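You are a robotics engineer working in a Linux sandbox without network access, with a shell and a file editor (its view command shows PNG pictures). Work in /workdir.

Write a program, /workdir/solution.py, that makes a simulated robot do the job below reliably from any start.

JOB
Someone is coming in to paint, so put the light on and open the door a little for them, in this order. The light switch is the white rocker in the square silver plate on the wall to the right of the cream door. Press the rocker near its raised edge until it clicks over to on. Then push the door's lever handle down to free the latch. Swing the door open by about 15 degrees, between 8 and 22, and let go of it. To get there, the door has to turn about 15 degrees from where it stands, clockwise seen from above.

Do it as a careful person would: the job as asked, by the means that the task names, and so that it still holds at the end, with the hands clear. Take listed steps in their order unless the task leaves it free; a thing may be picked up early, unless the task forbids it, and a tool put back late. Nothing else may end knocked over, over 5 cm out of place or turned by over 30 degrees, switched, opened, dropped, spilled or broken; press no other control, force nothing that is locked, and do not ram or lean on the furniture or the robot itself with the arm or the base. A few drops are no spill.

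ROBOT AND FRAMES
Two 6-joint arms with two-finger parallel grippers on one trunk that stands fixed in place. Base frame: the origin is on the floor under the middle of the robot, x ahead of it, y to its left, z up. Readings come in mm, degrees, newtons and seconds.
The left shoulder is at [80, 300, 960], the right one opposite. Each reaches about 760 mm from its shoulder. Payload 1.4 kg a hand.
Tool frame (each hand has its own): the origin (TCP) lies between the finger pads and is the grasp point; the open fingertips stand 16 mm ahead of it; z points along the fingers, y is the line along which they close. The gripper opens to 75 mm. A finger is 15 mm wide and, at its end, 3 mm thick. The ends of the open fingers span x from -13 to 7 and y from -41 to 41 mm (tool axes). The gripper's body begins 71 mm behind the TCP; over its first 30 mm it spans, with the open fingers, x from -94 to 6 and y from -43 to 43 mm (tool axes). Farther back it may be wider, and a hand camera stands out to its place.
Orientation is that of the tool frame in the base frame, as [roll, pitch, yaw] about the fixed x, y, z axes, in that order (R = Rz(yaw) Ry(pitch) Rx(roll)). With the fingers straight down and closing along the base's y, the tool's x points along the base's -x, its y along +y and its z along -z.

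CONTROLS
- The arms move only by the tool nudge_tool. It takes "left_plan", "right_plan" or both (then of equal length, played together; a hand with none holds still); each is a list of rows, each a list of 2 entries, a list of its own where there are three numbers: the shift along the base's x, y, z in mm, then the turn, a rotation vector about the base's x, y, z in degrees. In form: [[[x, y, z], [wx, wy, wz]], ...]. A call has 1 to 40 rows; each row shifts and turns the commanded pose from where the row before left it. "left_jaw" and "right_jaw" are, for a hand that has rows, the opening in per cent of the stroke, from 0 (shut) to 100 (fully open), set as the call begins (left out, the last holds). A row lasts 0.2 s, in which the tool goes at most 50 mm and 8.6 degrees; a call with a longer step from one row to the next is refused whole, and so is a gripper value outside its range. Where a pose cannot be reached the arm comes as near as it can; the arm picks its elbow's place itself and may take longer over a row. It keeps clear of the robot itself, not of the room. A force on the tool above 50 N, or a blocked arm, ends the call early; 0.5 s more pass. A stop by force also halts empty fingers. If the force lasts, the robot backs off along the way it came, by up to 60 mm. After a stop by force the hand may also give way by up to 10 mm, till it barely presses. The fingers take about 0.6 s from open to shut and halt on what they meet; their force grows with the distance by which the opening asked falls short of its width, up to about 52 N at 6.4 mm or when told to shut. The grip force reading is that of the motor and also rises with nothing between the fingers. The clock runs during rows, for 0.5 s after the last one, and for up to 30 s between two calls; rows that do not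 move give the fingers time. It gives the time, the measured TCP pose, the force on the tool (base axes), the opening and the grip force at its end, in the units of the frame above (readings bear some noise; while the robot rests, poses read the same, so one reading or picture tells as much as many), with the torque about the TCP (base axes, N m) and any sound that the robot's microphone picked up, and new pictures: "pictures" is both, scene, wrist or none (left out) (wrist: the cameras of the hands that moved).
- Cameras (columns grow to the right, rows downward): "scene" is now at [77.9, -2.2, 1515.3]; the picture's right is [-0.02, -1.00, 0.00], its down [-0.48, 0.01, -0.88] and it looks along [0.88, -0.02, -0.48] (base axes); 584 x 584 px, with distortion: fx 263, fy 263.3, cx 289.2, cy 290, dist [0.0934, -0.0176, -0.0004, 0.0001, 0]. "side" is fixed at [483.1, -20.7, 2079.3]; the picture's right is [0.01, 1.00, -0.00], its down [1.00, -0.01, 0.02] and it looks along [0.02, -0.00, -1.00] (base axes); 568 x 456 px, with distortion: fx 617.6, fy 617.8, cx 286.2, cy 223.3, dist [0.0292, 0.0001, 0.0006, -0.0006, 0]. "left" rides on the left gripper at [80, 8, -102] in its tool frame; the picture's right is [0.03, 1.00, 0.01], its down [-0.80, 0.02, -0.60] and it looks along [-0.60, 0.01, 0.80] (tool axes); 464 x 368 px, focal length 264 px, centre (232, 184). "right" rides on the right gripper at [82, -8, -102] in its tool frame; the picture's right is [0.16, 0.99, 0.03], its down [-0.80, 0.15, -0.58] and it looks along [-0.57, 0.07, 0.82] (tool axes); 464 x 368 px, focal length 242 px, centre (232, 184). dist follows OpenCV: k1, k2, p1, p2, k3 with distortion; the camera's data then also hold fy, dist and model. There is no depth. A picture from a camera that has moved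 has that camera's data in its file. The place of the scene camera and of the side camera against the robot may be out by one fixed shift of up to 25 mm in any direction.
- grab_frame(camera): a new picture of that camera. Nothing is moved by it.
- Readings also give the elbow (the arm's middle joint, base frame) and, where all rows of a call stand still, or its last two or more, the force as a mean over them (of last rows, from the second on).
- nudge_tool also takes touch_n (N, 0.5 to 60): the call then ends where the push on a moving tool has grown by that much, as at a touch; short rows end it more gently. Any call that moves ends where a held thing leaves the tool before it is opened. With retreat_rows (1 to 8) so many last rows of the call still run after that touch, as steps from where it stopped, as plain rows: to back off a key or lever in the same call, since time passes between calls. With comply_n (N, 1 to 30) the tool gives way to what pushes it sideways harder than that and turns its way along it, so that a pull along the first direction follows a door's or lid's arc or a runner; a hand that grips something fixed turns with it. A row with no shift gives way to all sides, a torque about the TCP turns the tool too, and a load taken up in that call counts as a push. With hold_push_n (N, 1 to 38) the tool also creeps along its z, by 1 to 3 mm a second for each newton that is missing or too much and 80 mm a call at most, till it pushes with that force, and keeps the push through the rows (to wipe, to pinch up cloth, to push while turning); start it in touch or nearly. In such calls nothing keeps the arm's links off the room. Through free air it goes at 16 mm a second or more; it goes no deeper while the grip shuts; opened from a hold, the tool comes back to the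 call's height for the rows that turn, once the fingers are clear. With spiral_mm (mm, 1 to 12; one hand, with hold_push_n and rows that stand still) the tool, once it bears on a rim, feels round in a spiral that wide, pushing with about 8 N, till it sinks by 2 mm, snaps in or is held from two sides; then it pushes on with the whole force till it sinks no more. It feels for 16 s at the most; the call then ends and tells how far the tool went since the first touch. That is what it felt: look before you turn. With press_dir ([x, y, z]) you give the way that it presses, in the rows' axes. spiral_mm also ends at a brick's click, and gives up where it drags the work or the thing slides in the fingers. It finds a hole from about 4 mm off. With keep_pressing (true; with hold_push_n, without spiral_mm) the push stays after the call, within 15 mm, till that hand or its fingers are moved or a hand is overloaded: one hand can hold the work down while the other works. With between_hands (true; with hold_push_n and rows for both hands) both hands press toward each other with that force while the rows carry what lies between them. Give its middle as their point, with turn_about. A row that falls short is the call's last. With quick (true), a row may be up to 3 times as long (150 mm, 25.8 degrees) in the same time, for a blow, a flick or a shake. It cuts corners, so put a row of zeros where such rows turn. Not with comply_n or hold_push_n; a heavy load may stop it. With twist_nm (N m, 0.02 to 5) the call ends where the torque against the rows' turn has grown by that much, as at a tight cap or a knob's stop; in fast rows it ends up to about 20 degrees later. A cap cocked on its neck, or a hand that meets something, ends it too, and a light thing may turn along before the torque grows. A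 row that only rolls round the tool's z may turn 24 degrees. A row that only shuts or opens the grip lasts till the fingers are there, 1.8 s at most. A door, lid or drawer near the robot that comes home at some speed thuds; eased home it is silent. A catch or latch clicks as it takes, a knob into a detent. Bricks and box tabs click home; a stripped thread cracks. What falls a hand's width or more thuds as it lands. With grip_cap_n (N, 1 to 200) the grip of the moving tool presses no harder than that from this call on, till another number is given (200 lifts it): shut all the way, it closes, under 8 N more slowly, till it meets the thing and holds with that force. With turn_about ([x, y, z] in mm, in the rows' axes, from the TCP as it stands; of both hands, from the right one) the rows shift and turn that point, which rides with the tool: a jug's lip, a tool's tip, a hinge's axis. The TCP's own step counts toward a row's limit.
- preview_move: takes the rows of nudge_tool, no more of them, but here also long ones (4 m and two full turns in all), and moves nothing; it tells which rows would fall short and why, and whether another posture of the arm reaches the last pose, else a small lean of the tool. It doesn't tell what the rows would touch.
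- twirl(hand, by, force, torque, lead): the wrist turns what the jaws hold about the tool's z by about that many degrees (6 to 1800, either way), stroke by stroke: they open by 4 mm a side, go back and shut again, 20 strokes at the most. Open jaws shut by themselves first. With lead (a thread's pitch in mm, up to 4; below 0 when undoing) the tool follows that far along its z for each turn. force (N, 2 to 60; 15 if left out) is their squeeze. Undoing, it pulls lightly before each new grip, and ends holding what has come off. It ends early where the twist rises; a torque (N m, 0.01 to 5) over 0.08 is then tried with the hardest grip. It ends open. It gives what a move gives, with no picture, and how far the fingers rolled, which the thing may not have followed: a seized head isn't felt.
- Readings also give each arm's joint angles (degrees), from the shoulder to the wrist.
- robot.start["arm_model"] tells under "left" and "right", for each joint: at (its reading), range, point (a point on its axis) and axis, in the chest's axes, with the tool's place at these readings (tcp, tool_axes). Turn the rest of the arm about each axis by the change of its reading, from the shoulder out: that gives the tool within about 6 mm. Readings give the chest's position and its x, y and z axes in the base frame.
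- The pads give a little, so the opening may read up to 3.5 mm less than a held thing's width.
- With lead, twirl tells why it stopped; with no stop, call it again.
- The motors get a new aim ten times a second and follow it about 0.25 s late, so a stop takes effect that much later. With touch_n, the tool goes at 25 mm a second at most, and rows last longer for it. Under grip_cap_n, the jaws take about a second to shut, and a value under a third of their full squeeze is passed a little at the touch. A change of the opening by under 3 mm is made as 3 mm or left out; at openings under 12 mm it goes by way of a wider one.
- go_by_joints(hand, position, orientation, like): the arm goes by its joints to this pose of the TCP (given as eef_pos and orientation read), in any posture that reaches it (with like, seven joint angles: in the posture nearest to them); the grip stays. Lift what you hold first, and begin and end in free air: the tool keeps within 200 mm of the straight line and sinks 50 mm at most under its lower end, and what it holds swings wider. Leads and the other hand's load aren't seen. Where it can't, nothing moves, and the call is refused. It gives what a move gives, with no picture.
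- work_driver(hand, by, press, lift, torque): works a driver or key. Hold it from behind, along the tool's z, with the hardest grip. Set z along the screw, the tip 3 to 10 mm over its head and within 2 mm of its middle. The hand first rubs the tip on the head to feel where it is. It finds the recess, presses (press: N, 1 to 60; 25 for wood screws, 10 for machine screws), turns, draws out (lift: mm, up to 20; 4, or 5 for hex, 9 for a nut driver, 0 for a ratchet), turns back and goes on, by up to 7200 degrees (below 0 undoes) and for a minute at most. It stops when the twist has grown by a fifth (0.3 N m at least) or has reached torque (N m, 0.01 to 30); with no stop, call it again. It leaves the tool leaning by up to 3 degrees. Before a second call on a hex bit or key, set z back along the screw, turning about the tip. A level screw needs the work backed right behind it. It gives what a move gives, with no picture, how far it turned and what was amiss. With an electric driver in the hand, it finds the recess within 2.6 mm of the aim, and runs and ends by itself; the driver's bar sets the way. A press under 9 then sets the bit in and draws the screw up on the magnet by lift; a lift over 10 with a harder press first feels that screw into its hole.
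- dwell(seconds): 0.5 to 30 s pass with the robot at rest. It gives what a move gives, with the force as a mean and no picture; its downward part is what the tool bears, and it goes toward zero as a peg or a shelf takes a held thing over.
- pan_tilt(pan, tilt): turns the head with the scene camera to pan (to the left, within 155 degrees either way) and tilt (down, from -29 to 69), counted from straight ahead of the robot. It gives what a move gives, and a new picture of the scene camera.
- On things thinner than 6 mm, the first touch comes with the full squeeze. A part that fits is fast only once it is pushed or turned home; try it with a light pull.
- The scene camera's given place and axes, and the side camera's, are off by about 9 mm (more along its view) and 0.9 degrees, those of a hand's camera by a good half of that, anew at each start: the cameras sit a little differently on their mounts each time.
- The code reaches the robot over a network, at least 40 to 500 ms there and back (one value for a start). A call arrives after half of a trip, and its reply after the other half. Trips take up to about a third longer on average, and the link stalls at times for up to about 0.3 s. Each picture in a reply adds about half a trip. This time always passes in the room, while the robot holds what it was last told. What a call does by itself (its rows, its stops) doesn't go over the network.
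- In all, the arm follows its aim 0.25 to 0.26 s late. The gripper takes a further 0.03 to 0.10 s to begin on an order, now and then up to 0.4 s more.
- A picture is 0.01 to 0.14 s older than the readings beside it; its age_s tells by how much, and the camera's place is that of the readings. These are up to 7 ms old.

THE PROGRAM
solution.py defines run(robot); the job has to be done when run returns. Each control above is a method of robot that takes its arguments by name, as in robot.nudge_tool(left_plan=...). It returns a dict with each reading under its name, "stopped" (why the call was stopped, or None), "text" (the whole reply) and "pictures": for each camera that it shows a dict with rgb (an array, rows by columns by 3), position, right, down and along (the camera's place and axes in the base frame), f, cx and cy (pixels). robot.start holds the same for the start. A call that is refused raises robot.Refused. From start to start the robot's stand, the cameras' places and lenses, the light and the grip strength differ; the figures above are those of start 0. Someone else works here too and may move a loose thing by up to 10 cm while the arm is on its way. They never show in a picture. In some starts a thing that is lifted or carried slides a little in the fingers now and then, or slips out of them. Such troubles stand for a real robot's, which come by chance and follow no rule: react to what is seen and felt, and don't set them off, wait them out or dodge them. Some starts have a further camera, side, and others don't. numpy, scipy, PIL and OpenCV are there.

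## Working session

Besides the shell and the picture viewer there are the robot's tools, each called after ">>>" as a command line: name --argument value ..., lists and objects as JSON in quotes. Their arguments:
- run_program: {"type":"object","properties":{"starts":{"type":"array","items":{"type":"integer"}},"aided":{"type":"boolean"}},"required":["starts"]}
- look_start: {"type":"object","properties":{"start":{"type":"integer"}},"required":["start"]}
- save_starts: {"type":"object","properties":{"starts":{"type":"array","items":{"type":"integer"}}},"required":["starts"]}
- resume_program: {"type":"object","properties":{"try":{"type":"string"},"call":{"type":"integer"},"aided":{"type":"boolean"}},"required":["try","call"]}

Start 0 reads:
clock: 0.0
left_eef_pos: [398.8, 303.1, 895.4]
left_orientation: [179.7, 0.2, -179.9]
left_force: [0.3, 0.3, -0.4]
left_ft_torque: [0.04, 0.03, 0.01]
left_grip_width: 75.0
left_grasp_force: 0.0
left_joint angles: [-0.3, 26.4, 0.0, 91.3, 62.2, 90.3, -0.3]
left_elbow: [196.9, 300.9, 1196.0]
right_eef_pos: [393.3, -301.1, 884.2]
right_orientation: [179.8, -0.9, -180.0]
right_force: [-0.2, 0.0, -0.6]
right_ft_torque: [-0.01, -0.01, 0.0]
right_grip_width: 75.0
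right_grasp_force: 0.1
right_joint angles: [-0.3, 26.8, 0.0, 93.5, 60.6, 89.8, -0.3]
right_elbow: [199.0, -301.0, 1195.9]
chest position: [-0.0, 0.1, 960.1]
chest axes: [[1.0, 0.0, 0.0], [0.0, 1.0, 0.0], [0.0, 0.0, 1.0]]
head pan, tilt: [-1.0, 28.8]
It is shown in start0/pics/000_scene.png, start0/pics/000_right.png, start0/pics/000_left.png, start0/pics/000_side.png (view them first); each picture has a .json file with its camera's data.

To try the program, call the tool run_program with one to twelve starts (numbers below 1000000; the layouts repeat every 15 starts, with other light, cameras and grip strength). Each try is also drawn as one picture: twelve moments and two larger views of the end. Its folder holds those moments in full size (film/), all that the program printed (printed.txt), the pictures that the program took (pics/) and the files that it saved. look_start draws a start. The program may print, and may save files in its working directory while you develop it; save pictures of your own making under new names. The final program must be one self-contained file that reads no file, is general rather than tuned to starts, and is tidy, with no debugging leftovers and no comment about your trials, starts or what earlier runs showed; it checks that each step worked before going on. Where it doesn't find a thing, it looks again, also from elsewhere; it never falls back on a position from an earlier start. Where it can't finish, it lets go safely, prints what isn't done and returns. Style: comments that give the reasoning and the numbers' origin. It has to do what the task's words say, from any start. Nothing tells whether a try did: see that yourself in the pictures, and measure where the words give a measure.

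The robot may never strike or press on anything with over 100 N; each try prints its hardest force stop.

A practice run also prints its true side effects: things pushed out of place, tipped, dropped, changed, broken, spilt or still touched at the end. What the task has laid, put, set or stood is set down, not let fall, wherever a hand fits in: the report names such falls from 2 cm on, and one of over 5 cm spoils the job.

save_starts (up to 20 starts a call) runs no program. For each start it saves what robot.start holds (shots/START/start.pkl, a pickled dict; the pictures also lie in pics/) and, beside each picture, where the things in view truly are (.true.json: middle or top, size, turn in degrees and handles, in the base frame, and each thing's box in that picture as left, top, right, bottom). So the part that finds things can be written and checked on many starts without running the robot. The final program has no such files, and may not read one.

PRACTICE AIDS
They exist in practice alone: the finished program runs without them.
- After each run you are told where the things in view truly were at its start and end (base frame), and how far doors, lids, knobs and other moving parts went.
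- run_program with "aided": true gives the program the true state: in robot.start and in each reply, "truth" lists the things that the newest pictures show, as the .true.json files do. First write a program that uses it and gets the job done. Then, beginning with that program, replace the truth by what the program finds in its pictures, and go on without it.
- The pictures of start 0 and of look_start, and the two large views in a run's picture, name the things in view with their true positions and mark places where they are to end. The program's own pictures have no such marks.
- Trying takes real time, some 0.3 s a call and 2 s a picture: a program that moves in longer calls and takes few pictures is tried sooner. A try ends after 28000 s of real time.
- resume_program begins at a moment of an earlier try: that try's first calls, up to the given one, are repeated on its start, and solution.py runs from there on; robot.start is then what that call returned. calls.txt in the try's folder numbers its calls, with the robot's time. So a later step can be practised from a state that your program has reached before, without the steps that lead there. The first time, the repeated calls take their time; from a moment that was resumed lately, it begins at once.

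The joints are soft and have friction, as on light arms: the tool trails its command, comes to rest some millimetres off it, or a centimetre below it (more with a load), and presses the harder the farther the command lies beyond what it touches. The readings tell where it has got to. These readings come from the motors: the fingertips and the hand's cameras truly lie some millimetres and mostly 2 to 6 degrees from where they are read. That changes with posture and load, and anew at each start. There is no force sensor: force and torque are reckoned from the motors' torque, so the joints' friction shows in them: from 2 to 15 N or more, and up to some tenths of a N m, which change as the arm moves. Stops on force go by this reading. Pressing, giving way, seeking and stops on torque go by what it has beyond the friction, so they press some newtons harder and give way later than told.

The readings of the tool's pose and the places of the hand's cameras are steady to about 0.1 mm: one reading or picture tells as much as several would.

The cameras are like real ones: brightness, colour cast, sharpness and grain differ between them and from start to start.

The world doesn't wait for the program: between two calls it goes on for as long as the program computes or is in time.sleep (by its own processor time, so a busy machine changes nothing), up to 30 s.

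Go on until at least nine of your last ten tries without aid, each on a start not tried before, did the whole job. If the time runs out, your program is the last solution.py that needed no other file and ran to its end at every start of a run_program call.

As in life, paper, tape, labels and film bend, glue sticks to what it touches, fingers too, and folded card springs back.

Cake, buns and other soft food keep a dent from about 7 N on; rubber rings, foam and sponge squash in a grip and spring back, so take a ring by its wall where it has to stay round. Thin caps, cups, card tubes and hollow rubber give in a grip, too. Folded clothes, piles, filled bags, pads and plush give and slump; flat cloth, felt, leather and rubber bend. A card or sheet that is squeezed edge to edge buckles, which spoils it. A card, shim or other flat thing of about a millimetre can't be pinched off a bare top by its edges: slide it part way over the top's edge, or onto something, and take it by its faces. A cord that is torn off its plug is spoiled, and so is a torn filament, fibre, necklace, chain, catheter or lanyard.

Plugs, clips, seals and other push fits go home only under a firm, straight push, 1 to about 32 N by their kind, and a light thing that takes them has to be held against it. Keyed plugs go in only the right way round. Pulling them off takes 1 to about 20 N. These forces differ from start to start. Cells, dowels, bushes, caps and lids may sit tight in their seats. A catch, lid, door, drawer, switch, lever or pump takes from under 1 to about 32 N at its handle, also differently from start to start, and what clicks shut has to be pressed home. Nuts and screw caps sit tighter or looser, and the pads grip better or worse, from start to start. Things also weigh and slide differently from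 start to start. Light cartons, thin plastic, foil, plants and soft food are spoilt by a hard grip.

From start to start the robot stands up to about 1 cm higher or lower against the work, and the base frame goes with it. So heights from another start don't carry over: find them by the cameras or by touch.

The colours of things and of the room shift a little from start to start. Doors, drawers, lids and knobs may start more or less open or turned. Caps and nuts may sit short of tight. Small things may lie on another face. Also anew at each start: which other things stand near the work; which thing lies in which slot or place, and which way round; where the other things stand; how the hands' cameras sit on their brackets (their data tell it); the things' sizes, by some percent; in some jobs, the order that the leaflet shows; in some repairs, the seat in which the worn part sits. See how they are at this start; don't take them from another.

```bash
cd /workdir; ls -laR . | head -50; cat start0/pics/*.json
```

```text
.:
total 16
drwxr-xr-x  4 agent agent 4096 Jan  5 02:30 .
drwxr-xr-x 22 root  root  4096 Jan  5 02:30 ..
drwxr-xr-x  2 agent agent 4096 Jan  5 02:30 pics
drwxr-xr-x  3 agent agent 4096 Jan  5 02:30 start0

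./pics:
total 8
drwxr-xr-x 2 agent agent 4096 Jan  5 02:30 .
drwxr-xr-x 4 agent agent 4096 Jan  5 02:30 ..

./start0:
total 12
drwxr-xr-x 3 agent agent 4096 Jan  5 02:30 .
drwxr-xr-x 4 agent agent 4096 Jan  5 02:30 ..
drwxr-xr-x 2 agent agent 4096 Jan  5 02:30 pics

./start0/pics:
total 1096
drwxr-xr-x 2 agent agent   4096 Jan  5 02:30 .
drwxr-xr-x 3 agent agent   4096 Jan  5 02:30 ..
-rw-r--r-- 1 agent agent    196 Jan  1  1970 000_left.json
-rw-r--r-- 1 agent agent 211249 Jan  1  1970 000_left.png
-rw-r--r-- 1 agent agent    196 Jan  1  1970 000_right.json
-rw-r--r-- 1 agent agent 177618 Jan  1  1970 000_right.png
-rw-r--r-- 1 agent agent    270 Jan  1  1970 000_scene.json
-rw-r--r-- 1 agent agent 336371 Jan  1  1970 000_scene.png
-rw-r--r-- 1 agent agent    274 Jan  1  1970 000_side.json
-rw-r--r-- 1 agent agent 364208 Jan  1  1970 000_side.png
{"position": [319.8, 309.9, 996.4], "right": [-0.0287, 0.9996, -0.0021], "down": [0.7964, 0.0242, 0.6043], "along": [0.6041, 0.0157, -0.7967], "f": 264.0, "cx": 232.0, "cy": 184.0, "age_s": 0.021}{"position": [313.2, -308.9, 987.6], "right": [-0.163, 0.9862, -0.0281], "down": [0.8113, 0.1501, 0.5652], "along": [0.5616, 0.0694, -0.8246], "f": 241.6, "cx": 232.0, "cy": 184.0, "age_s": 0.041}{"position": [77.9, -2.2, 1515.3], "right": [-0.018, -0.9998, 0.0], "down": [-0.482, 0.0087, -0.8761], "along": [0.876, -0.0158, -0.482], "f": 263.0, "cx": 289.2, "cy": 290.0, "fy": 263.3, "dist": [0.0934, -0.0176, -0.0004, 0.0001, 0], "model": "radial", "age_s": 0.017}{"position": [483.1, -20.7, 2079.3], "right": [0.011, 0.9999, -0.0002], "down": [0.9997, -0.011, 0.0227], "along": [0.0226, -0.0005, -0.9997], "f": 617.6, "cx": 286.2, "cy": 223.3, "fy": 617.8, "dist": [0.0292, 0.0001, 0.0006, -0.0006, 0], "model": "radial", "age_s": 0.079}
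```

View /workdir/start0/pics/000_scene.png

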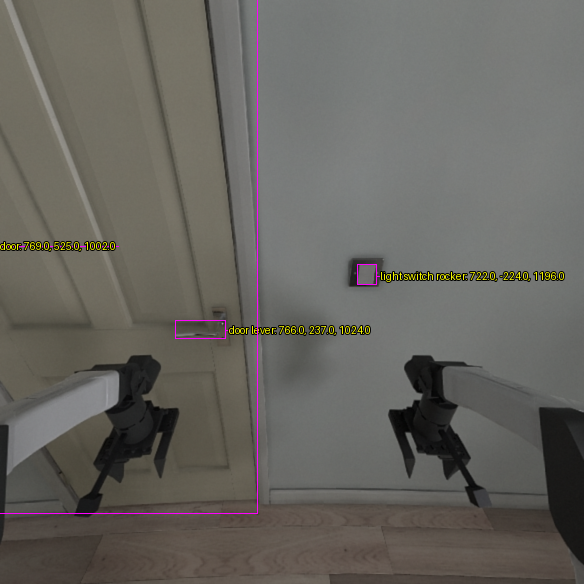

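View /workdir/start0/pics/000_right.png

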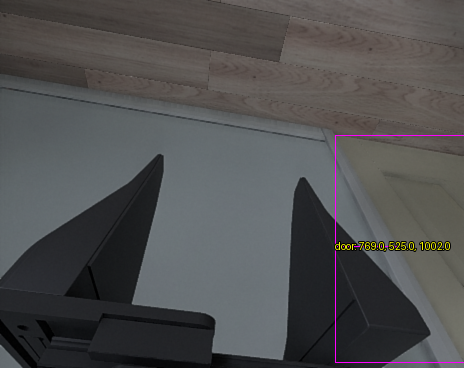

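View /workdir/start0/pics/000_left.png

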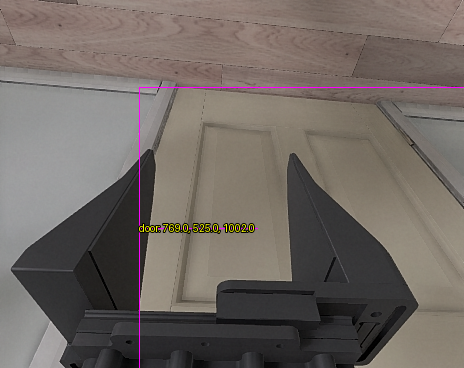

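View /workdir/start0/pics/000_side.png

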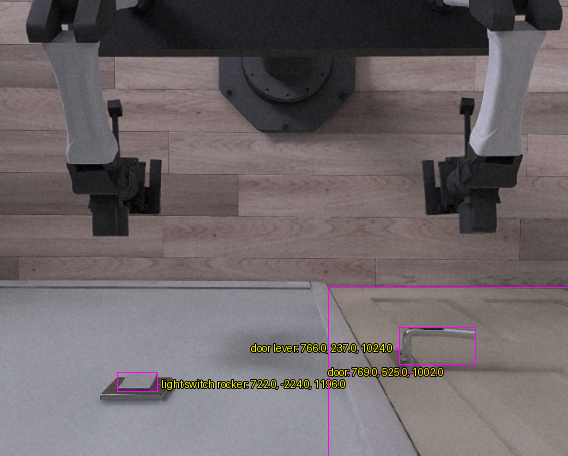

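>>> save_starts --starts '[0,1,2,3,4,5,6,7,8,9,10,11,12,13,14,15,16,17,18,19]'

```text
shots/0: start.pkl, pics/000_scene.true.json, pics/000_right.true.json, pics/000_left.true.json, pics/000_side.true.json
shots/1: start.pkl, pics/000_scene.true.json, pics/000_right.true.json, pics/000_left.true.json, pics/000_side.true.json
shots/2: start.pkl, pics/000_scene.true.json, pics/000_right.true.json, pics/000_left.true.json, pics/000_side.true.json
shots/3: start.pkl, pics/000_scene.true.json, pics/000_right.true.json, pics/000_left.true.json, pics/000_side.true.json
shots/4: start.pkl, pics/000_scene.true.json, pics/000_right.true.json, pics/000_left.true.json, pics/000_side.true.json
shots/5: start.pkl, pics/000_scene.true.json, pics/000_right.true.json, pics/000_left.true.json, pics/000_side.true.json
shots/6: start.pkl, pics/000_scene.true.json, pics/000_right.true.json, pics/000_left.true.json, pics/000_side.true.json
shots/7: start.pkl, pics/000_scene.true.json, pics/000_right.true.json, pics/000_left.true.json, pics/000_side.true.json
shots/8: start.pkl, pics/000_scene.true.json, pics/000_right.true.json, pics/000_left.true.json, pics/000_side.true.json
shots/9: start.pkl, pics/000_scene.true.json, pics/000_right.true.json, pics/000_left.true.json, pics/000_side.true.json
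shots/10: start.pkl, pics/000_scene.true.json, pics/000_right.true.json, pics/000_left.true.json, pics/000_side.true.json
shots/11: start.pkl, pics/000_scene.true.json, pics/000_right.true.json, pics/000_left.true.json, pics/000_side.true.json
shots/12: start.pkl, pics/000_scene.true.json, pics/000_right.true.json, pics/000_left.true.json, pics/000_side.true.json
shots/13: start.pkl, pics/000_scene.true.json, pics/000_right.true.json, pics/000_left.true.json, pics/000_side.true.json
shots/14: start.pkl, pics/000_scene.true.json, pics/000_right.true.json, pics/000_left.true.json, pics/000_side.true.json
shots/15: start.pkl, pics/000_scene.true.json, pics/000_right.true.json, pics/000_left.true.json, pics/000_side.true.json
shots/16: start.pkl, pics/000_scene.true.json, pics/000_right.true.json, pics/000_left.true.json, pics/000_side.true.json
shots/17: start.pkl, pics/000_scene.true.json, pics/000_right.true.json, pics/000_left.true.json, pics/000_side.true.json
shots/18: start.pkl, pics/000_scene.true.json, pics/000_right.true.json, pics/000_left.true.json, pics/000_side.true.json
shots/19: start.pkl, pics/000_scene.true.json, pics/000_right.true.json, pics/000_left.true.json, pics/000_side.true.json
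```

```bash
cd /workdir; ls -R shots | head -40; cat shots/0/pics/*scene.true.json; nproc; python3 -c "import cv2, scipy, numpy; print(cv2.__version__, scipy.__version__, numpy.__version__)"; pip list 2>/dev/null
```

```text
shots:
0
1
10
11
12
13
14
15
16
17
18
19
2
3
4
5
6
7
8
9

shots/0:
pics
start.pkl

shots/0/pics:
000_left.json
000_left.png
000_left.true.json
000_right.json
000_right.png
000_right.true.json
000_scene.json
000_scene.png
000_scene.true.json
000_side.json
000_side.png
000_side.true.json

{"time_s": 0.0, "things": [{"name": "light switch rocker", "centre": [722.0, -224.0, 1196.0], "handles": [[718.0, -224.0, 1176.0]], "moves": "turns", "axis": [-0.01, -1.0, 0.0], "pivot": [724.0, -224.0, 1196.0], "now": -7.0, "shut_open": [-7.0, 7.0], "box": [357, 264, 376, 284]}, {"name": "door lever", "centre": [766.0, 237.0, 1024.0], "handles": [[688.0, 268.0, 1025.0]], "moves": "turns", "axis": [-1.0, 0.01, 0.0], "pivot": [745.0, 198.0, 1023.0], "now": -0.0, "shut_open": [0.0, 40.0], "box": [175, 320, 225, 338]}, {"name": "door", "centre": [769.0, 525.0, 1002.0], "handles": [[686.0, 254.0, 981.0]], "moves": "turns", "axis": [0.0, 0.0, -1.0], "pivot": [749.0, 918.0, 1003.0], "now": 0.0, "shut_open": [0.0, 100.0], "box": [-20, -19, 257, 513]}]}2
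4.12.0 1.16.1 2.3.5
```

```bash
cd /workdir; cat > dump.py <<'E'
import pickle,json,sys,numpy as np
s=pickle.load(open('shots/0/start.pkl','rb'))
for k,v in s.items():
    if k=='pictures':
        for c,p in v.items(): print(c,{a:(b if a!='rgb' else b.shape) for a,b in p.items()})
    else: print(k,':',v)
for i in range(20):
    s=pickle.load(open(f'shots/{i}/start.pkl','rb'))
    t=json.load(open(f'shots/{i}/pics/000_scene.true.json'))
    print('---',i,s['head pan, tilt'],s['chest position'],s['left_eef_pos'],s['right_eef_pos'],{c:(p['rgb'].shape[:2],p['f']) for c,p in s['pictures'].items()})
    for th in t['things']: print('  ',{k:v for k,v in th.items() if k not in('moves','box')})
E
python3 dump.py
```

```text
stopped : None
text : clock: 0.0
left_eef_pos: [398.8, 303.1, 895.4]
left_orientation: [179.7, 0.2, -179.9]
left_force: [0.3, 0.3, -0.4]
left_ft_torque: [0.04, 0.03, 0.01]
left_grip_width: 75.0
left_grasp_force: 0.0
left_joint angles: [-0.3, 26.4, 0.0, 91.3, 62.2, 90.3, -0.3]
left_elbow: [196.9, 300.9, 1196.0]
right_eef_pos: [393.3, -301.1, 884.2]
right_orientation: [179.8, -0.9, -180.0]
right_force: [-0.2, 0.0, -0.6]
right_ft_torque: [-0.01, -0.01, 0.0]
right_grip_width: 75.0
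right_grasp_force: 0.1
right_joint angles: [-0.3, 26.8, 0.0, 93.5, 60.6, 89.8, -0.3]
right_elbow: [199.0, -301.0, 1195.9]
chest position: [-0.0, 0.1, 960.1]
chest axes: [[1.0, 0.0, 0.0], [0.0, 1.0, 0.0], [0.0, 0.0, 1.0]]
head pan, tilt: [-1.0, 28.8]
clock : 0.0
left_eef_pos : [398.8, 303.1, 895.4]
left_orientation : [179.7, 0.2, -179.9]
left_force : [0.3, 0.3, -0.4]
left_ft_torque : [0.04, 0.03, 0.01]
left_grip_width : 75.0
left_grasp_force : 0.0
left_joint angles : [-0.3, 26.4, 0.0, 91.3, 62.2, 90.3, -0.3]
left_elbow : [196.9, 300.9, 1196.0]
right_eef_pos : [393.3, -301.1, 884.2]
right_orientation : [179.8, -0.9, -180.0]
right_force : [-0.2, 0.0, -0.6]
right_ft_torque : [-0.01, -0.01, 0.0]
right_grip_width : 75.0
right_grasp_force : 0.1
right_joint angles : [-0.3, 26.8, 0.0, 93.5, 60.6, 89.8, -0.3]
right_elbow : [199.0, -301.0, 1195.9]
chest position : [-0.0, 0.1, 960.1]
chest axes : [[1.0, 0.0, 0.0], [0.0, 1.0, 0.0], [0.0, 0.0, 1.0]]
head pan, tilt : [-1.0, 28.8]
scene {'position': array([  77.9,   -2.2, 1515.3]), 'right': array([-0.018 , -0.9998,  0.    ]), 'down': array([-0.482 ,  0.0087, -0.8761]), 'along': array([ 0.876 , -0.0158, -0.482 ]), 'f': 263.0, 'cx': 289.2, 'cy': 290.0, 'fy': 263.3, 'dist': array([ 0.0934, -0.0176, -0.0004,  0.0001,  0.    ]), 'model': 'radial', 'age_s': 0.017, 'rgb': (584, 584, 3)}
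right {'position': array([ 313.2, -308.9,  987.6]), 'right': array([-0.163 ,  0.9862, -0.0281]), 'down': array([0.8113, 0.1501, 0.5652]), 'along': array([ 0.5616,  0.0694, -0.8246]), 'f': 241.6, 'cx': 232.0, 'cy': 184.0, 'age_s': 0.041, 'rgb': (368, 464, 3)}
left {'position': array([319.8, 309.9, 996.4]), 'right': array([-0.0287,  0.9996, -0.0021]), 'down': array([0.7964, 0.0242, 0.6043]), 'along': array([ 0.6041,  0.0157, -0.7967]), 'f': 264.0, 'cx': 232.0, 'cy': 184.0, 'age_s': 0.021, 'rgb': (368, 464, 3)}
side {'position': array([ 483.1,  -20.7, 2079.3]), 'right': array([ 1.100e-02,  9.999e-01, -2.000e-04]), 'down': array([ 0.9997, -0.011 ,  0.0227]), 'along': array([ 2.260e-02, -5.000e-04, -9.997e-01]), 'f': 617.6, 'cx': 286.2, 'cy': 223.3, 'fy': 617.8, 'dist': array([ 0.0292,  0.0001,  0.0006, -0.0006,  0.    ]), 'model': 'radial', 'age_s': 0.079, 'rgb': (456, 568, 3)}
arm_model : {'left': {'at': [-0.35, 26.39, 0.0, 91.27, 62.16, 90.33, -0.27], 'range': [[-148.0, 173.0], [-88.0, 118.0], [0.0, 0.0], [2.0, 175.0], [-88.0, 88.0], [2.0, 178.0], [-118.0, 118.0]], 'point': [[60.0, 300.0, -40.9], [80.0, 300.1, 0.0], [80.0, 300.1, 0.0], [197.3, 300.8, 236.5], [442.2, 302.3, 175.9], [481.9, 302.6, 102.0], [442.5, 302.5, 66.6]], 'axis': [[0.0, 0.0, -1.0], [-0.006, 1.0, 0.0], [0.0, 0.0, 0.0], [-0.006, 1.0, 0.0], [-0.006, 1.0, 0.0], [1.0, 0.006, 0.0031], [-0.003, -0.0058, 1.0]], 'slides': [False, False, False, False, False, False, False], 'tcp': [398.9, 303.2, -64.6], 'tool_axes': [[-1.0, -0.0013, -0.003], [-0.0014, 1.0, 0.0058], [0.003, 0.0058, -1.0]]}, 'right': {'at': [-0.28, 26.82, 0.0, 93.45, 60.59, 89.77, -0.3], 'range': [[-148.0, 173.0], [-88.0, 118.0], [0.0, 0.0], [2.0, 175.0], [-88.0, 88.0], [2.0, 178.0], [-118.0, 118.0]], 'point': [[60.0, -300.0, -40.9], [80.0, -300.1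, 0.0], [80.0, -300.1, 0.0], [199.1, -300.7, 235.6], [440.9, -301.8, 163.9], [479.3, -302.1, 89.3], [439.3, -301.7, 54.6]], 'axis': [[0.0, 0.0, 1.0], [0.0049, 1.0, 0.0], [0.0, 0.0, 0.0], [0.0049, 1.0, 0.0], [0.0049, 1.0, 0.0], [-0.9999, 0.0049, 0.0151], [-0.0151, 0.004, -0.9999]], 'slides': [False, False, False, False, False, False, False], 'tcp': [393.3, -301.2, -75.7], 'tool_axes': [[-0.9999, -0.0004, 0.0151], [-0.0003, 1.0, 0.004], [-0.0151, 0.004, -0.9999]]}}
--- 0 [-1.0, 28.8] [-0.0, 0.1, 960.1] [398.8, 303.1, 895.4] [393.3, -301.1, 884.2] {'scene': ((584, 584), 263.0), 'right': ((368, 464), 241.6), 'left': ((368, 464), 264.0), 'side': ((456, 568), 617.6)}
   {'name': 'light switch rocker', 'centre': [722.0, -224.0, 1196.0], 'handles': [[718.0, -224.0, 1176.0]], 'axis': [-0.01, -1.0, 0.0], 'pivot': [724.0, -224.0, 1196.0], 'now': -7.0, 'shut_open': [-7.0, 7.0]}
   {'name': 'door lever', 'centre': [766.0, 237.0, 1024.0], 'handles': [[688.0, 268.0, 1025.0]], 'axis': [-1.0, 0.01, 0.0], 'pivot': [745.0, 198.0, 1023.0], 'now': -0.0, 'shut_open': [0.0, 40.0]}
   {'name': 'door', 'centre': [769.0, 525.0, 1002.0], 'handles': [[686.0, 254.0, 981.0]], 'axis': [0.0, 0.0, -1.0], 'pivot': [749.0, 918.0, 1003.0], 'now': 0.0, 'shut_open': [0.0, 100.0]}
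--- 1 [-4.5, 36.9] [0.0, -0.2, 960.0] [396.6, 301.4, 886.1] [397.9, -299.7, 884.6] {'scene': ((584, 584), 284.5), 'right': ((368, 464), 269.7), 'left': ((368, 464), 261.7), 'side': ((456, 568), 589.4)}
   {'name': 'light switch rocker', 'centre': [660.0, -311.0, 1193.0], 'handles': [[656.0, -310.0, 1173.0]], 'axis': [-0.04, -1.0, 0.0], 'pivot': [662.0, -311.0, 1193.0], 'now': -7.0, 'shut_open': [-7.0, 7.0]}
   {'name': 'door lever', 'centre': [717.0, 149.0, 1021.0], 'handles': [[640.0, 183.0, 1022.0]], 'axis': [-1.0, 0.04, 0.0], 'pivot': [695.0, 110.0, 1020.0], 'now': -0.0, 'shut_open': [0.0, 40.0]}
   {'name': 'door', 'centre': [728.0, 437.0, 999.0], 'handles': [[637.0, 169.0, 978.0]], 'axis': [0.0, 0.0, -1.0], 'pivot': [719.0, 830.0, 1000.0], 'now': 0.0, 'shut_open': [0.0, 100.0]}
--- 2 [3.1, 29.7] [-0.0, -0.1, 959.9] [398.0, 303.0, 888.8] [397.6, -298.8, 887.0] {'scene': ((584, 584), 235.0), 'right': ((368, 464), 252.3), 'left': ((368, 464), 255.4), 'side': ((456, 568), 494.7)}
   {'name': 'light switch rocker', 'centre': [697.0, -223.0, 1193.0], 'handles': [[693.0, -223.0, 1173.0]], 'axis': [0.02, -1.0, 0.0], 'pivot': [699.0, -223.0, 1193.0], 'now': -7.0, 'shut_open': [-7.0, 7.0]}
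   {'name': 'door lever', 'centre': [728.0, 239.0, 1020.0], 'handles': [[649.0, 268.0, 1022.0]], 'axis': [-1.0, -0.02, 0.0], 'pivot': [709.0, 199.0, 1020.0], 'now': -0.0, 'shut_open': [0.0, 40.0]}
   {'name': 'door', 'centre': [723.0, 527.0, 999.0], 'handles': [[648.0, 254.0, 978.0]], 'axis': [0.0, 0.0, -1.0], 'pivot': [692.0, 919.0, 1000.0], 'now': 0.0, 'shut_open': [0.0, 100.0]}
--- 3 [2.0, 33.2] [-0.2, -0.1, 959.9] [397.4, 299.4, 885.1] [397.3, -298.6, 883.8] {'scene': ((584, 584), 226.8), 'right': ((368, 464), 243.7), 'left': ((368, 464), 258.7), 'side': ((456, 568), 507.6)}
   {'name': 'light switch rocker', 'centre': [718.0, -149.0, 1194.0], 'handles': [[714.0, -149.0, 1174.0]], 'axis': [0.08, -1.0, 0.0], 'pivot': [719.0, -149.0, 1194.0], 'now': -7.0, 'shut_open': [-7.0, 7.0]}
   {'name': 'door lever', 'centre': [718.0, 314.0, 1022.0], 'handles': [[638.0, 338.0, 1023.0]], 'axis': [-1.0, -0.08, 0.0], 'pivot': [701.0, 273.0, 1021.0], 'now': -0.0, 'shut_open': [0.0, 40.0]}
   {'name': 'door', 'centre': [694.0, 602.0, 1000.0], 'handles': [[637.0, 324.0, 979.0]], 'axis': [0.0, 0.0, -1.0], 'pivot': [638.0, 990.0, 1001.0], 'now': 0.0, 'shut_open': [0.0, 100.0]}
--- 4 [-2.7, 34.6] [-0.0, -0.1, 959.9] [396.5, 302.5, 884.9] [397.4, -299.7, 883.9] {'scene': ((584, 584), 281.9), 'right': ((368, 464), 287.1), 'left': ((368, 464), 268.8), 'side': ((456, 568), 446.6)}
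   {'name': 'light switch rocker', 'centre': [684.0, -273.0, 1202.0], 'handles': [[680.0, -273.0, 1182.0]], 'axis': [-0.05, -1.0, 0.0], 'pivot': [685.0, -273.0, 1202.0], 'now': -7.0, 'shut_open': [-7.0, 7.0]}
   {'name': 'door lever', 'centre': [745.0, 186.0, 1030.0], 'handles': [[669.0, 220.0, 1031.0]], 'axis': [-1.0, 0.05, 0.0], 'pivot': [723.0, 148.0, 1029.0], 'now': -0.0, 'shut_open': [0.0, 40.0]}
   {'name': 'door', 'centre': [759.0, 474.0, 1008.0], 'handles': [[666.0, 206.0, 987.0]], 'axis': [0.0, 0.0, -1.0], 'pivot': [754.0, 867.0, 1009.0], 'now': 0.0, 'shut_open': [0.0, 100.0]}
--- 5 [7.5, 37.6] [0.1, 0.2, 960.1] [396.5, 300.8, 885.1] [397.9, -298.9, 884.0] {'scene': ((584, 584), 296.1), 'right': ((368, 464), 272.6), 'left': ((368, 464), 262.3), 'side': ((456, 568), 617.6)}
   {'name': 'light switch rocker', 'centre': [739.0, -168.0, 1185.0], 'handles': [[735.0, -169.0, 1166.0]], 'axis': [0.09, -1.0, 0.0], 'pivot': [740.0, -168.0, 1185.0], 'now': -7.0, 'shut_open': [-7.0, 7.0]}
   {'name': 'door lever', 'centre': [736.0, 295.0, 1013.0], 'handles': [[655.0, 318.0, 1014.0]], 'axis': [-1.0, -0.09, 0.0], 'pivot': [719.0, 254.0, 1012.0], 'now': -0.0, 'shut_open': [0.0, 40.0]}
   {'name': 'door', 'centre': [710.0, 582.0, 991.0], 'handles': [[654.0, 304.0, 970.0]], 'axis': [0.0, 0.0, -1.0], 'pivot': [650.0, 970.0, 992.0], 'now': 0.0, 'shut_open': [0.0, 100.0]}
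--- 6 [-8.6, 48.6] [-0.0, -0.2, 960.0] [393.8, 299.5, 889.0] [397.2, -300.9, 884.1] {'scene': ((584, 584), 216.9), 'right': ((368, 464), 277.7), 'left': ((368, 464), 241.8), 'side': ((456, 568), 538.2)}
   {'name': 'light switch rocker', 'centre': [651.0, -284.0, 1200.0], 'handles': [[647.0, -284.0, 1181.0]], 'axis': [0.02, -1.0, 0.0], 'pivot': [653.0, -284.0, 1200.0], 'now': -7.0, 'shut_open': [-7.0, 7.0]}
   {'name': 'door lever', 'centre': [680.0, 178.0, 1028.0], 'handles': [[602.0, 207.0, 1029.0]], 'axis': [-1.0, -0.02, 0.0], 'pivot': [661.0, 138.0, 1027.0], 'now': -0.0, 'shut_open': [0.0, 40.0]}
   {'name': 'door', 'centre': [675.0, 466.0, 1006.0], 'handles': [[600.0, 193.0, 985.0]], 'axis': [0.0, 0.0, -1.0], 'pivot': [643.0, 858.0, 1007.0], 'now': 0.0, 'shut_open': [0.0, 100.0]}
--- 7 [-1.7, 46.1] [-0.2, 0.2, 960.1] [396.6, 299.3, 885.3] [397.0, -302.3, 884.1] {'scene': ((584, 584), 286.5), 'right': ((368, 464), 269.6), 'left': ((368, 464), 278.6), 'side': ((456, 568), 611.5)}
   {'name': 'light switch rocker', 'centre': [658.0, -279.0, 1203.0], 'handles': [[654.0, -279.0, 1183.0]], 'axis': [-0.04, -1.0, 0.0], 'pivot': [660.0, -279.0, 1203.0], 'now': -7.0, 'shut_open': [-7.0, 7.0]}
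   {'name': 'door lever', 'centre': [716.0, 180.0, 1031.0], 'handles': [[639.0, 214.0, 1032.0]], 'axis': [-1.0, 0.04, 0.0], 'pivot': [694.0, 142.0, 1030.0], 'now': -0.0, 'shut_open': [0.0, 40.0]}
   {'name': 'door', 'centre': [728.0, 469.0, 1009.0], 'handles': [[637.0, 200.0, 988.0]], 'axis': [0.0, 0.0, -1.0], 'pivot': [720.0, 862.0, 1010.0], 'now': 0.0, 'shut_open': [0.0, 100.0]}
--- 8 [2.5, 47.3] [-0.0, -0.1, 960.0] [398.3, 302.6, 889.4] [398.3, -298.9, 887.0] {'scene': ((584, 584), 296.3), 'right': ((368, 464), 268.1), 'left': ((368, 464), 288.9), 'side': ((456, 568), 459.2)}
   {'name': 'light switch rocker', 'centre': [675.0, -223.0, 1203.0], 'handles': [[671.0, -224.0, 1183.0]], 'axis': [0.07, -1.0, 0.0], 'pivot': [677.0, -223.0, 1203.0], 'now': -7.0, 'shut_open': [-7.0, 7.0]}
   {'name': 'door lever', 'centre': [680.0, 240.0, 1031.0], 'handles': [[600.0, 264.0, 1032.0]], 'axis': [-1.0, -0.07, 0.0], 'pivot': [663.0, 199.0, 1030.0], 'now': -0.0, 'shut_open': [0.0, 40.0]}
   {'name': 'door', 'centre': [659.0, 527.0, 1009.0], 'handles': [[599.0, 250.0, 988.0]], 'axis': [0.0, 0.0, -1.0], 'pivot': [607.0, 917.0, 1010.0], 'now': 0.0, 'shut_open': [0.0, 100.0]}
--- 9 [5.9, 32.4] [-0.2, -0.1, 960.0] [396.8, 299.4, 885.2] [396.7, -302.6, 884.3] {'scene': ((584, 584), 228.9), 'right': ((368, 464), 270.7), 'left': ((368, 464), 295.1), 'side': ((456, 568), 450.5)}
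   {'name': 'light switch rocker', 'centre': [691.0, -214.0, 1188.0], 'handles': [[688.0, -214.0, 1168.0]], 'axis': [0.1, -1.0, 0.0], 'pivot': [693.0, -214.0, 1188.0], 'now': -7.0, 'shut_open': [-7.0, 7.0]}
   {'name': 'door lever', 'centre': [684.0, 249.0, 1016.0], 'handles': [[604.0, 272.0, 1017.0]], 'axis': [-1.0, -0.1, 0.0], 'pivot': [668.0, 208.0, 1015.0], 'now': -0.0, 'shut_open': [0.0, 40.0]}
   {'name': 'door', 'centre': [656.0, 536.0, 994.0], 'handles': [[603.0, 258.0, 973.0]], 'axis': [0.0, 0.0, -1.0], 'pivot': [594.0, 924.0, 995.0], 'now': 0.0, 'shut_open': [0.0, 100.0]}
--- 10 [-14.2, 42.3] [0.1, 0.2, 960.0] [397.9, 303.3, 885.3] [396.0, -299.7, 884.3] {'scene': ((584, 584), 249.5), 'right': ((368, 464), 257.2), 'left': ((368, 464), 277.7), 'side': ((456, 568), 434.6)}
   {'name': 'light switch rocker', 'centre': [679.0, -326.0, 1191.0], 'handles': [[675.0, -326.0, 1171.0]], 'axis': [-0.07, -1.0, 0.0], 'pivot': [681.0, -326.0, 1191.0], 'now': -7.0, 'shut_open': [-7.0, 7.0]}
   {'name': 'door lever', 'centre': [748.0, 132.0, 1018.0], 'handles': [[672.0, 167.0, 1020.0]], 'axis': [-1.0, 0.07, 0.0], 'pivot': [725.0, 94.0, 1018.0], 'now': -0.0, 'shut_open': [0.0, 40.0]}
   {'name': 'door', 'centre': [767.0, 420.0, 997.0], 'handles': [[669.0, 154.0, 976.0]], 'axis': [0.0, 0.0, -1.0], 'pivot': [769.0, 812.0, 998.0], 'now': 0.0, 'shut_open': [0.0, 100.0]}
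--- 11 [3.6, 30.5] [-0.1, -0.2, 960.1] [399.4, 303.3, 885.2] [394.5, -301.1, 884.3] {'scene': ((584, 584), 285.7), 'right': ((368, 464), 238.1), 'left': ((368, 464), 250.9), 'side': ((456, 568), 493.3)}
   {'name': 'light switch rocker', 'centre': [689.0, -244.0, 1203.0], 'handles': [[685.0, -244.0, 1183.0]], 'axis': [-0.04, -1.0, 0.0], 'pivot': [690.0, -244.0, 1203.0], 'now': -7.0, 'shut_open': [-7.0, 7.0]}
   {'name': 'door lever', 'centre': [748.0, 215.0, 1030.0], 'handles': [[671.0, 249.0, 1032.0]], 'axis': [-1.0, 0.04, 0.0], 'pivot': [726.0, 176.0, 1030.0], 'now': -0.0, 'shut_open': [0.0, 40.0]}
   {'name': 'door', 'centre': [761.0, 503.0, 1009.0], 'handles': [[669.0, 235.0, 988.0]], 'axis': [0.0, 0.0, -1.0], 'pivot': [754.0, 896.0, 1010.0], 'now': 0.0, 'shut_open': [0.0, 100.0]}
--- 12 [0.5, 40.6] [0.1, -0.1, 960.0] [394.6, 299.8, 888.7] [397.6, -303.4, 884.3] {'scene': ((584, 584), 236.8), 'right': ((368, 464), 256.3), 'left': ((368, 464), 242.5), 'side': ((456, 568), 448.1)}
   {'name': 'light switch rocker', 'centre': [656.0, -288.0, 1203.0], 'handles': [[652.0, -288.0, 1183.0]], 'axis': [-0.05, -1.0, 0.0], 'pivot': [657.0, -288.0, 1203.0], 'now': -7.0, 'shut_open': [-7.0, 7.0]}
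   {'name': 'door lever', 'centre': [718.0, 171.0, 1030.0], 'handles': [[642.0, 205.0, 1032.0]], 'axis': [-1.0, 0.05, 0.0], 'pivot': [696.0, 132.0, 1030.0], 'now': -0.0, 'shut_open': [0.0, 40.0]}
   {'name': 'door', 'centre': [734.0, 459.0, 1009.0], 'handles': [[639.0, 192.0, 988.0]], 'axis': [0.0, 0.0, -1.0], 'pivot': [730.0, 852.0, 1010.0], 'now': 0.0, 'shut_open': [0.0, 100.0]}
--- 13 [-4.0, 35.1] [-0.1, 0.0, 959.8] [396.9, 302.7, 885.4] [398.2, -303.2, 884.5] {'scene': ((584, 584), 291.9), 'right': ((368, 464), 256.5), 'left': ((368, 464), 250.5), 'side': ((456, 568), 512.8)}
   {'name': 'light switch rocker', 'centre': [696.0, -250.0, 1203.0], 'handles': [[692.0, -250.0, 1183.0]], 'axis': [-0.05, -1.0, 0.0], 'pivot': [697.0, -250.0, 1203.0], 'now': -7.0, 'shut_open': [-7.0, 7.0]}
   {'name': 'door lever', 'centre': [758.0, 208.0, 1030.0], 'handles': [[682.0, 243.0, 1032.0]], 'axis': [-1.0, 0.05, 0.0], 'pivot': [736.0, 170.0, 1030.0], 'now': -0.0, 'shut_open': [0.0, 40.0]}
   {'name': 'door', 'centre': [773.0, 497.0, 1009.0], 'handles': [[679.0, 229.0, 988.0]], 'axis': [0.0, 0.0, -1.0], 'pivot': [769.0, 889.0, 1010.0], 'now': 0.0, 'shut_open': [0.0, 100.0]}
--- 14 [0.2, 34.9] [-0.0, 0.0, 960.0] [397.2, 302.6, 884.9] [397.2, -300.1, 884.0] {'scene': ((584, 584), 267.9), 'right': ((368, 464), 278.5), 'left': ((368, 464), 299.7), 'side': ((456, 568), 630.1)}
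   {'name': 'light switch rocker', 'centre': [652.0, -271.0, 1197.0], 'handles': [[649.0, -271.0, 1178.0]], 'axis': [-0.06, -1.0, 0.0], 'pivot': [654.0, -271.0, 1197.0], 'now': -7.0, 'shut_open': [-7.0, 7.0]}
   {'name': 'door lever', 'centre': [716.0, 188.0, 1025.0], 'handles': [[640.0, 222.0, 1026.0]], 'axis': [-1.0, 0.06, 0.0], 'pivot': [694.0, 149.0, 1024.0], 'now': -0.0, 'shut_open': [0.0, 40.0]}
   {'name': 'door', 'centre': [732.0, 476.0, 1003.0], 'handles': [[637.0, 209.0, 982.0]], 'axis': [0.0, 0.0, -1.0], 'pivot': [730.0, 869.0, 1004.0], 'now': 0.0, 'shut_open': [0.0, 100.0]}
--- 15 [6.2, 29.7] [-0.0, 0.2, 960.0] [398.8, 303.3, 895.3] [393.4, -301.3, 884.2] {'scene': ((584, 584), 264.1), 'right': ((368, 464), 288.8), 'left': ((368, 464), 294.9), 'side': ((456, 568), 486.1)}
   {'name': 'light switch rocker', 'centre': [722.0, -224.0, 1196.0], 'handles': [[718.0, -224.0, 1176.0]], 'axis': [-0.01, -1.0, 0.0], 'pivot': [724.0, -224.0, 1196.0], 'now': -7.0, 'shut_open': [-7.0, 7.0]}
   {'name': 'door lever', 'centre': [766.0, 237.0, 1024.0], 'handles': [[688.0, 268.0, 1025.0]], 'axis': [-1.0, 0.01, 0.0], 'pivot': [745.0, 198.0, 1023.0], 'now': -0.0, 'shut_open': [0.0, 40.0]}
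   {'name': 'door', 'centre': [769.0, 525.0, 1002.0], 'handles': [[686.0, 254.0, 981.0]], 'axis': [0.0, 0.0, -1.0], 'pivot': [749.0, 918.0, 1003.0], 'now': 0.0, 'shut_open': [0.0, 100.0]}
--- 16 [-2.8, 40.2] [-0.0, 0.0, 960.1] [396.5, 302.8, 885.9] [398.1, -301.8, 884.3] {'scene': ((584, 584), 274.1), 'right': ((368, 464), 278.6), 'left': ((368, 464), 261.4), 'side': ((456, 568), 432.3)}
   {'name': 'light switch rocker', 'centre': [660.0, -311.0, 1193.0], 'handles': [[656.0, -310.0, 1173.0]], 'axis': [-0.04, -1.0, 0.0], 'pivot': [662.0, -311.0, 1193.0], 'now': -7.0, 'shut_open': [-7.0, 7.0]}
   {'name': 'door lever', 'centre': [717.0, 149.0, 1021.0], 'handles': [[640.0, 183.0, 1022.0]], 'axis': [-1.0, 0.04, 0.0], 'pivot': [695.0, 110.0, 1020.0], 'now': -0.0, 'shut_open': [0.0, 40.0]}
   {'name': 'door', 'centre': [728.0, 437.0, 999.0], 'handles': [[637.0, 169.0, 978.0]], 'axis': [0.0, 0.0, -1.0], 'pivot': [719.0, 830.0, 1000.0], 'now': 0.0, 'shut_open': [0.0, 100.0]}
--- 17 [4.1, 31.1] [0.1, 0.0, 960.2] [398.0, 299.9, 892.2] [400.1, -302.9, 889.9] {'scene': ((584, 584), 274.6), 'right': ((368, 464), 299.3), 'left': ((368, 464), 291.7), 'side': ((456, 568), 498.0)}
   {'name': 'light switch rocker', 'centre': [697.0, -223.0, 1193.0], 'handles': [[693.0, -223.0, 1173.0]], 'axis': [0.02, -1.0, 0.0], 'pivot': [699.0, -223.0, 1193.0], 'now': -7.0, 'shut_open': [-7.0, 7.0]}
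   {'name': 'door lever', 'centre': [728.0, 239.0, 1020.0], 'handles': [[649.0, 268.0, 1022.0]], 'axis': [-1.0, -0.02, 0.0], 'pivot': [709.0, 199.0, 1020.0], 'now': -0.0, 'shut_open': [0.0, 40.0]}
   {'name': 'door', 'centre': [723.0, 527.0, 999.0], 'handles': [[648.0, 254.0, 978.0]], 'axis': [0.0, 0.0, -1.0], 'pivot': [692.0, 919.0, 1000.0], 'now': 0.0, 'shut_open': [0.0, 100.0]}
--- 18 [6.4, 46.1] [0.1, -0.0, 960.1] [397.2, 300.0, 885.1] [397.4, -298.5, 883.9] {'scene': ((584, 584), 284.0), 'right': ((368, 464), 298.4), 'left': ((368, 464), 266.8), 'side': ((456, 568), 514.4)}
   {'name': 'light switch rocker', 'centre': [718.0, -149.0, 1194.0], 'handles': [[714.0, -149.0, 1174.0]], 'axis': [0.08, -1.0, 0.0], 'pivot': [719.0, -149.0, 1194.0], 'now': -7.0, 'shut_open': [-7.0, 7.0]}
   {'name': 'door lever', 'centre': [718.0, 314.0, 1022.0], 'handles': [[638.0, 338.0, 1023.0]], 'axis': [-1.0, -0.08, 0.0], 'pivot': [701.0, 273.0, 1021.0], 'now': -0.0, 'shut_open': [0.0, 40.0]}
   {'name': 'door', 'centre': [694.0, 602.0, 1000.0], 'handles': [[637.0, 324.0, 979.0]], 'axis': [0.0, 0.0, -1.0], 'pivot': [638.0, 990.0, 1001.0], 'now': 0.0, 'shut_open': [0.0, 100.0]}
--- 19 [-5.7, 42.3] [0.1, 0.0, 960.0] [396.8, 302.9, 884.7] [397.6, -299.4, 884.0] {'scene': ((584, 584), 210.1), 'right': ((368, 464), 265.7), 'left': ((368, 464), 241.0), 'side': ((456, 568), 570.4)}
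   {'name': 'light switch rocker', 'centre': [684.0, -273.0, 1202.0], 'handles': [[680.0, -273.0, 1182.0]], 'axis': [-0.05, -1.0, 0.0], 'pivot': [685.0, -273.0, 1202.0], 'now': -7.0, 'shut_open': [-7.0, 7.0]}
   {'name': 'door lever', 'centre': [745.0, 186.0, 1030.0], 'handles': [[669.0, 220.0, 1031.0]], 'axis': [-1.0, 0.05, 0.0], 'pivot': [723.0, 148.0, 1029.0], 'now': -0.0, 'shut_open': [0.0, 40.0]}
   {'name': 'door', 'centre': [759.0, 474.0, 1008.0], 'handles': [[666.0, 206.0, 987.0]], 'axis': [0.0, 0.0, -1.0], 'pivot': [754.0, 867.0, 1009.0], 'now': 0.0, 'shut_open': [0.0, 100.0]}
```

```bash
cd /workdir; cat > mont.py <<'E'
import sys,cv2,numpy as np
def mont(files,out,cols=4,size=480):
    ims=[]
    for f in files:
        im=cv2.imread(f) if isinstance(f,str) else f
        s=size/max(im.shape[:2]); im=cv2.resize(im,None,fx=s,fy=s,interpolation=cv2.INTER_AREA if s<1 else cv2.INTER_CUBIC)
        ims.append(im)
    H=max(i.shape[0] for i in ims); W=max(i.shape[1] for i in ims)
    rows=(len(ims)+cols-1)//cols
    M=np.zeros((rows*H,cols*W,3),np.uint8)
    for k,im in enumerate(ims):
        M[k//cols*H:k//cols*H+im.shape[0],k%cols*W:k%cols*W+im.shape[1]]=im
    cv2.imwrite(out,M)
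if __name__=='__main__':
    mont(sys.argv[4:],sys.argv[1],int(sys.argv[2]),int(sys.argv[3]))
E
python3 mont.py pics/m_scene.png 4 450 $(for i in $(seq 0 15); do echo shots/$i/pics/000_scene.png; done)
```

```text
(no output)
```

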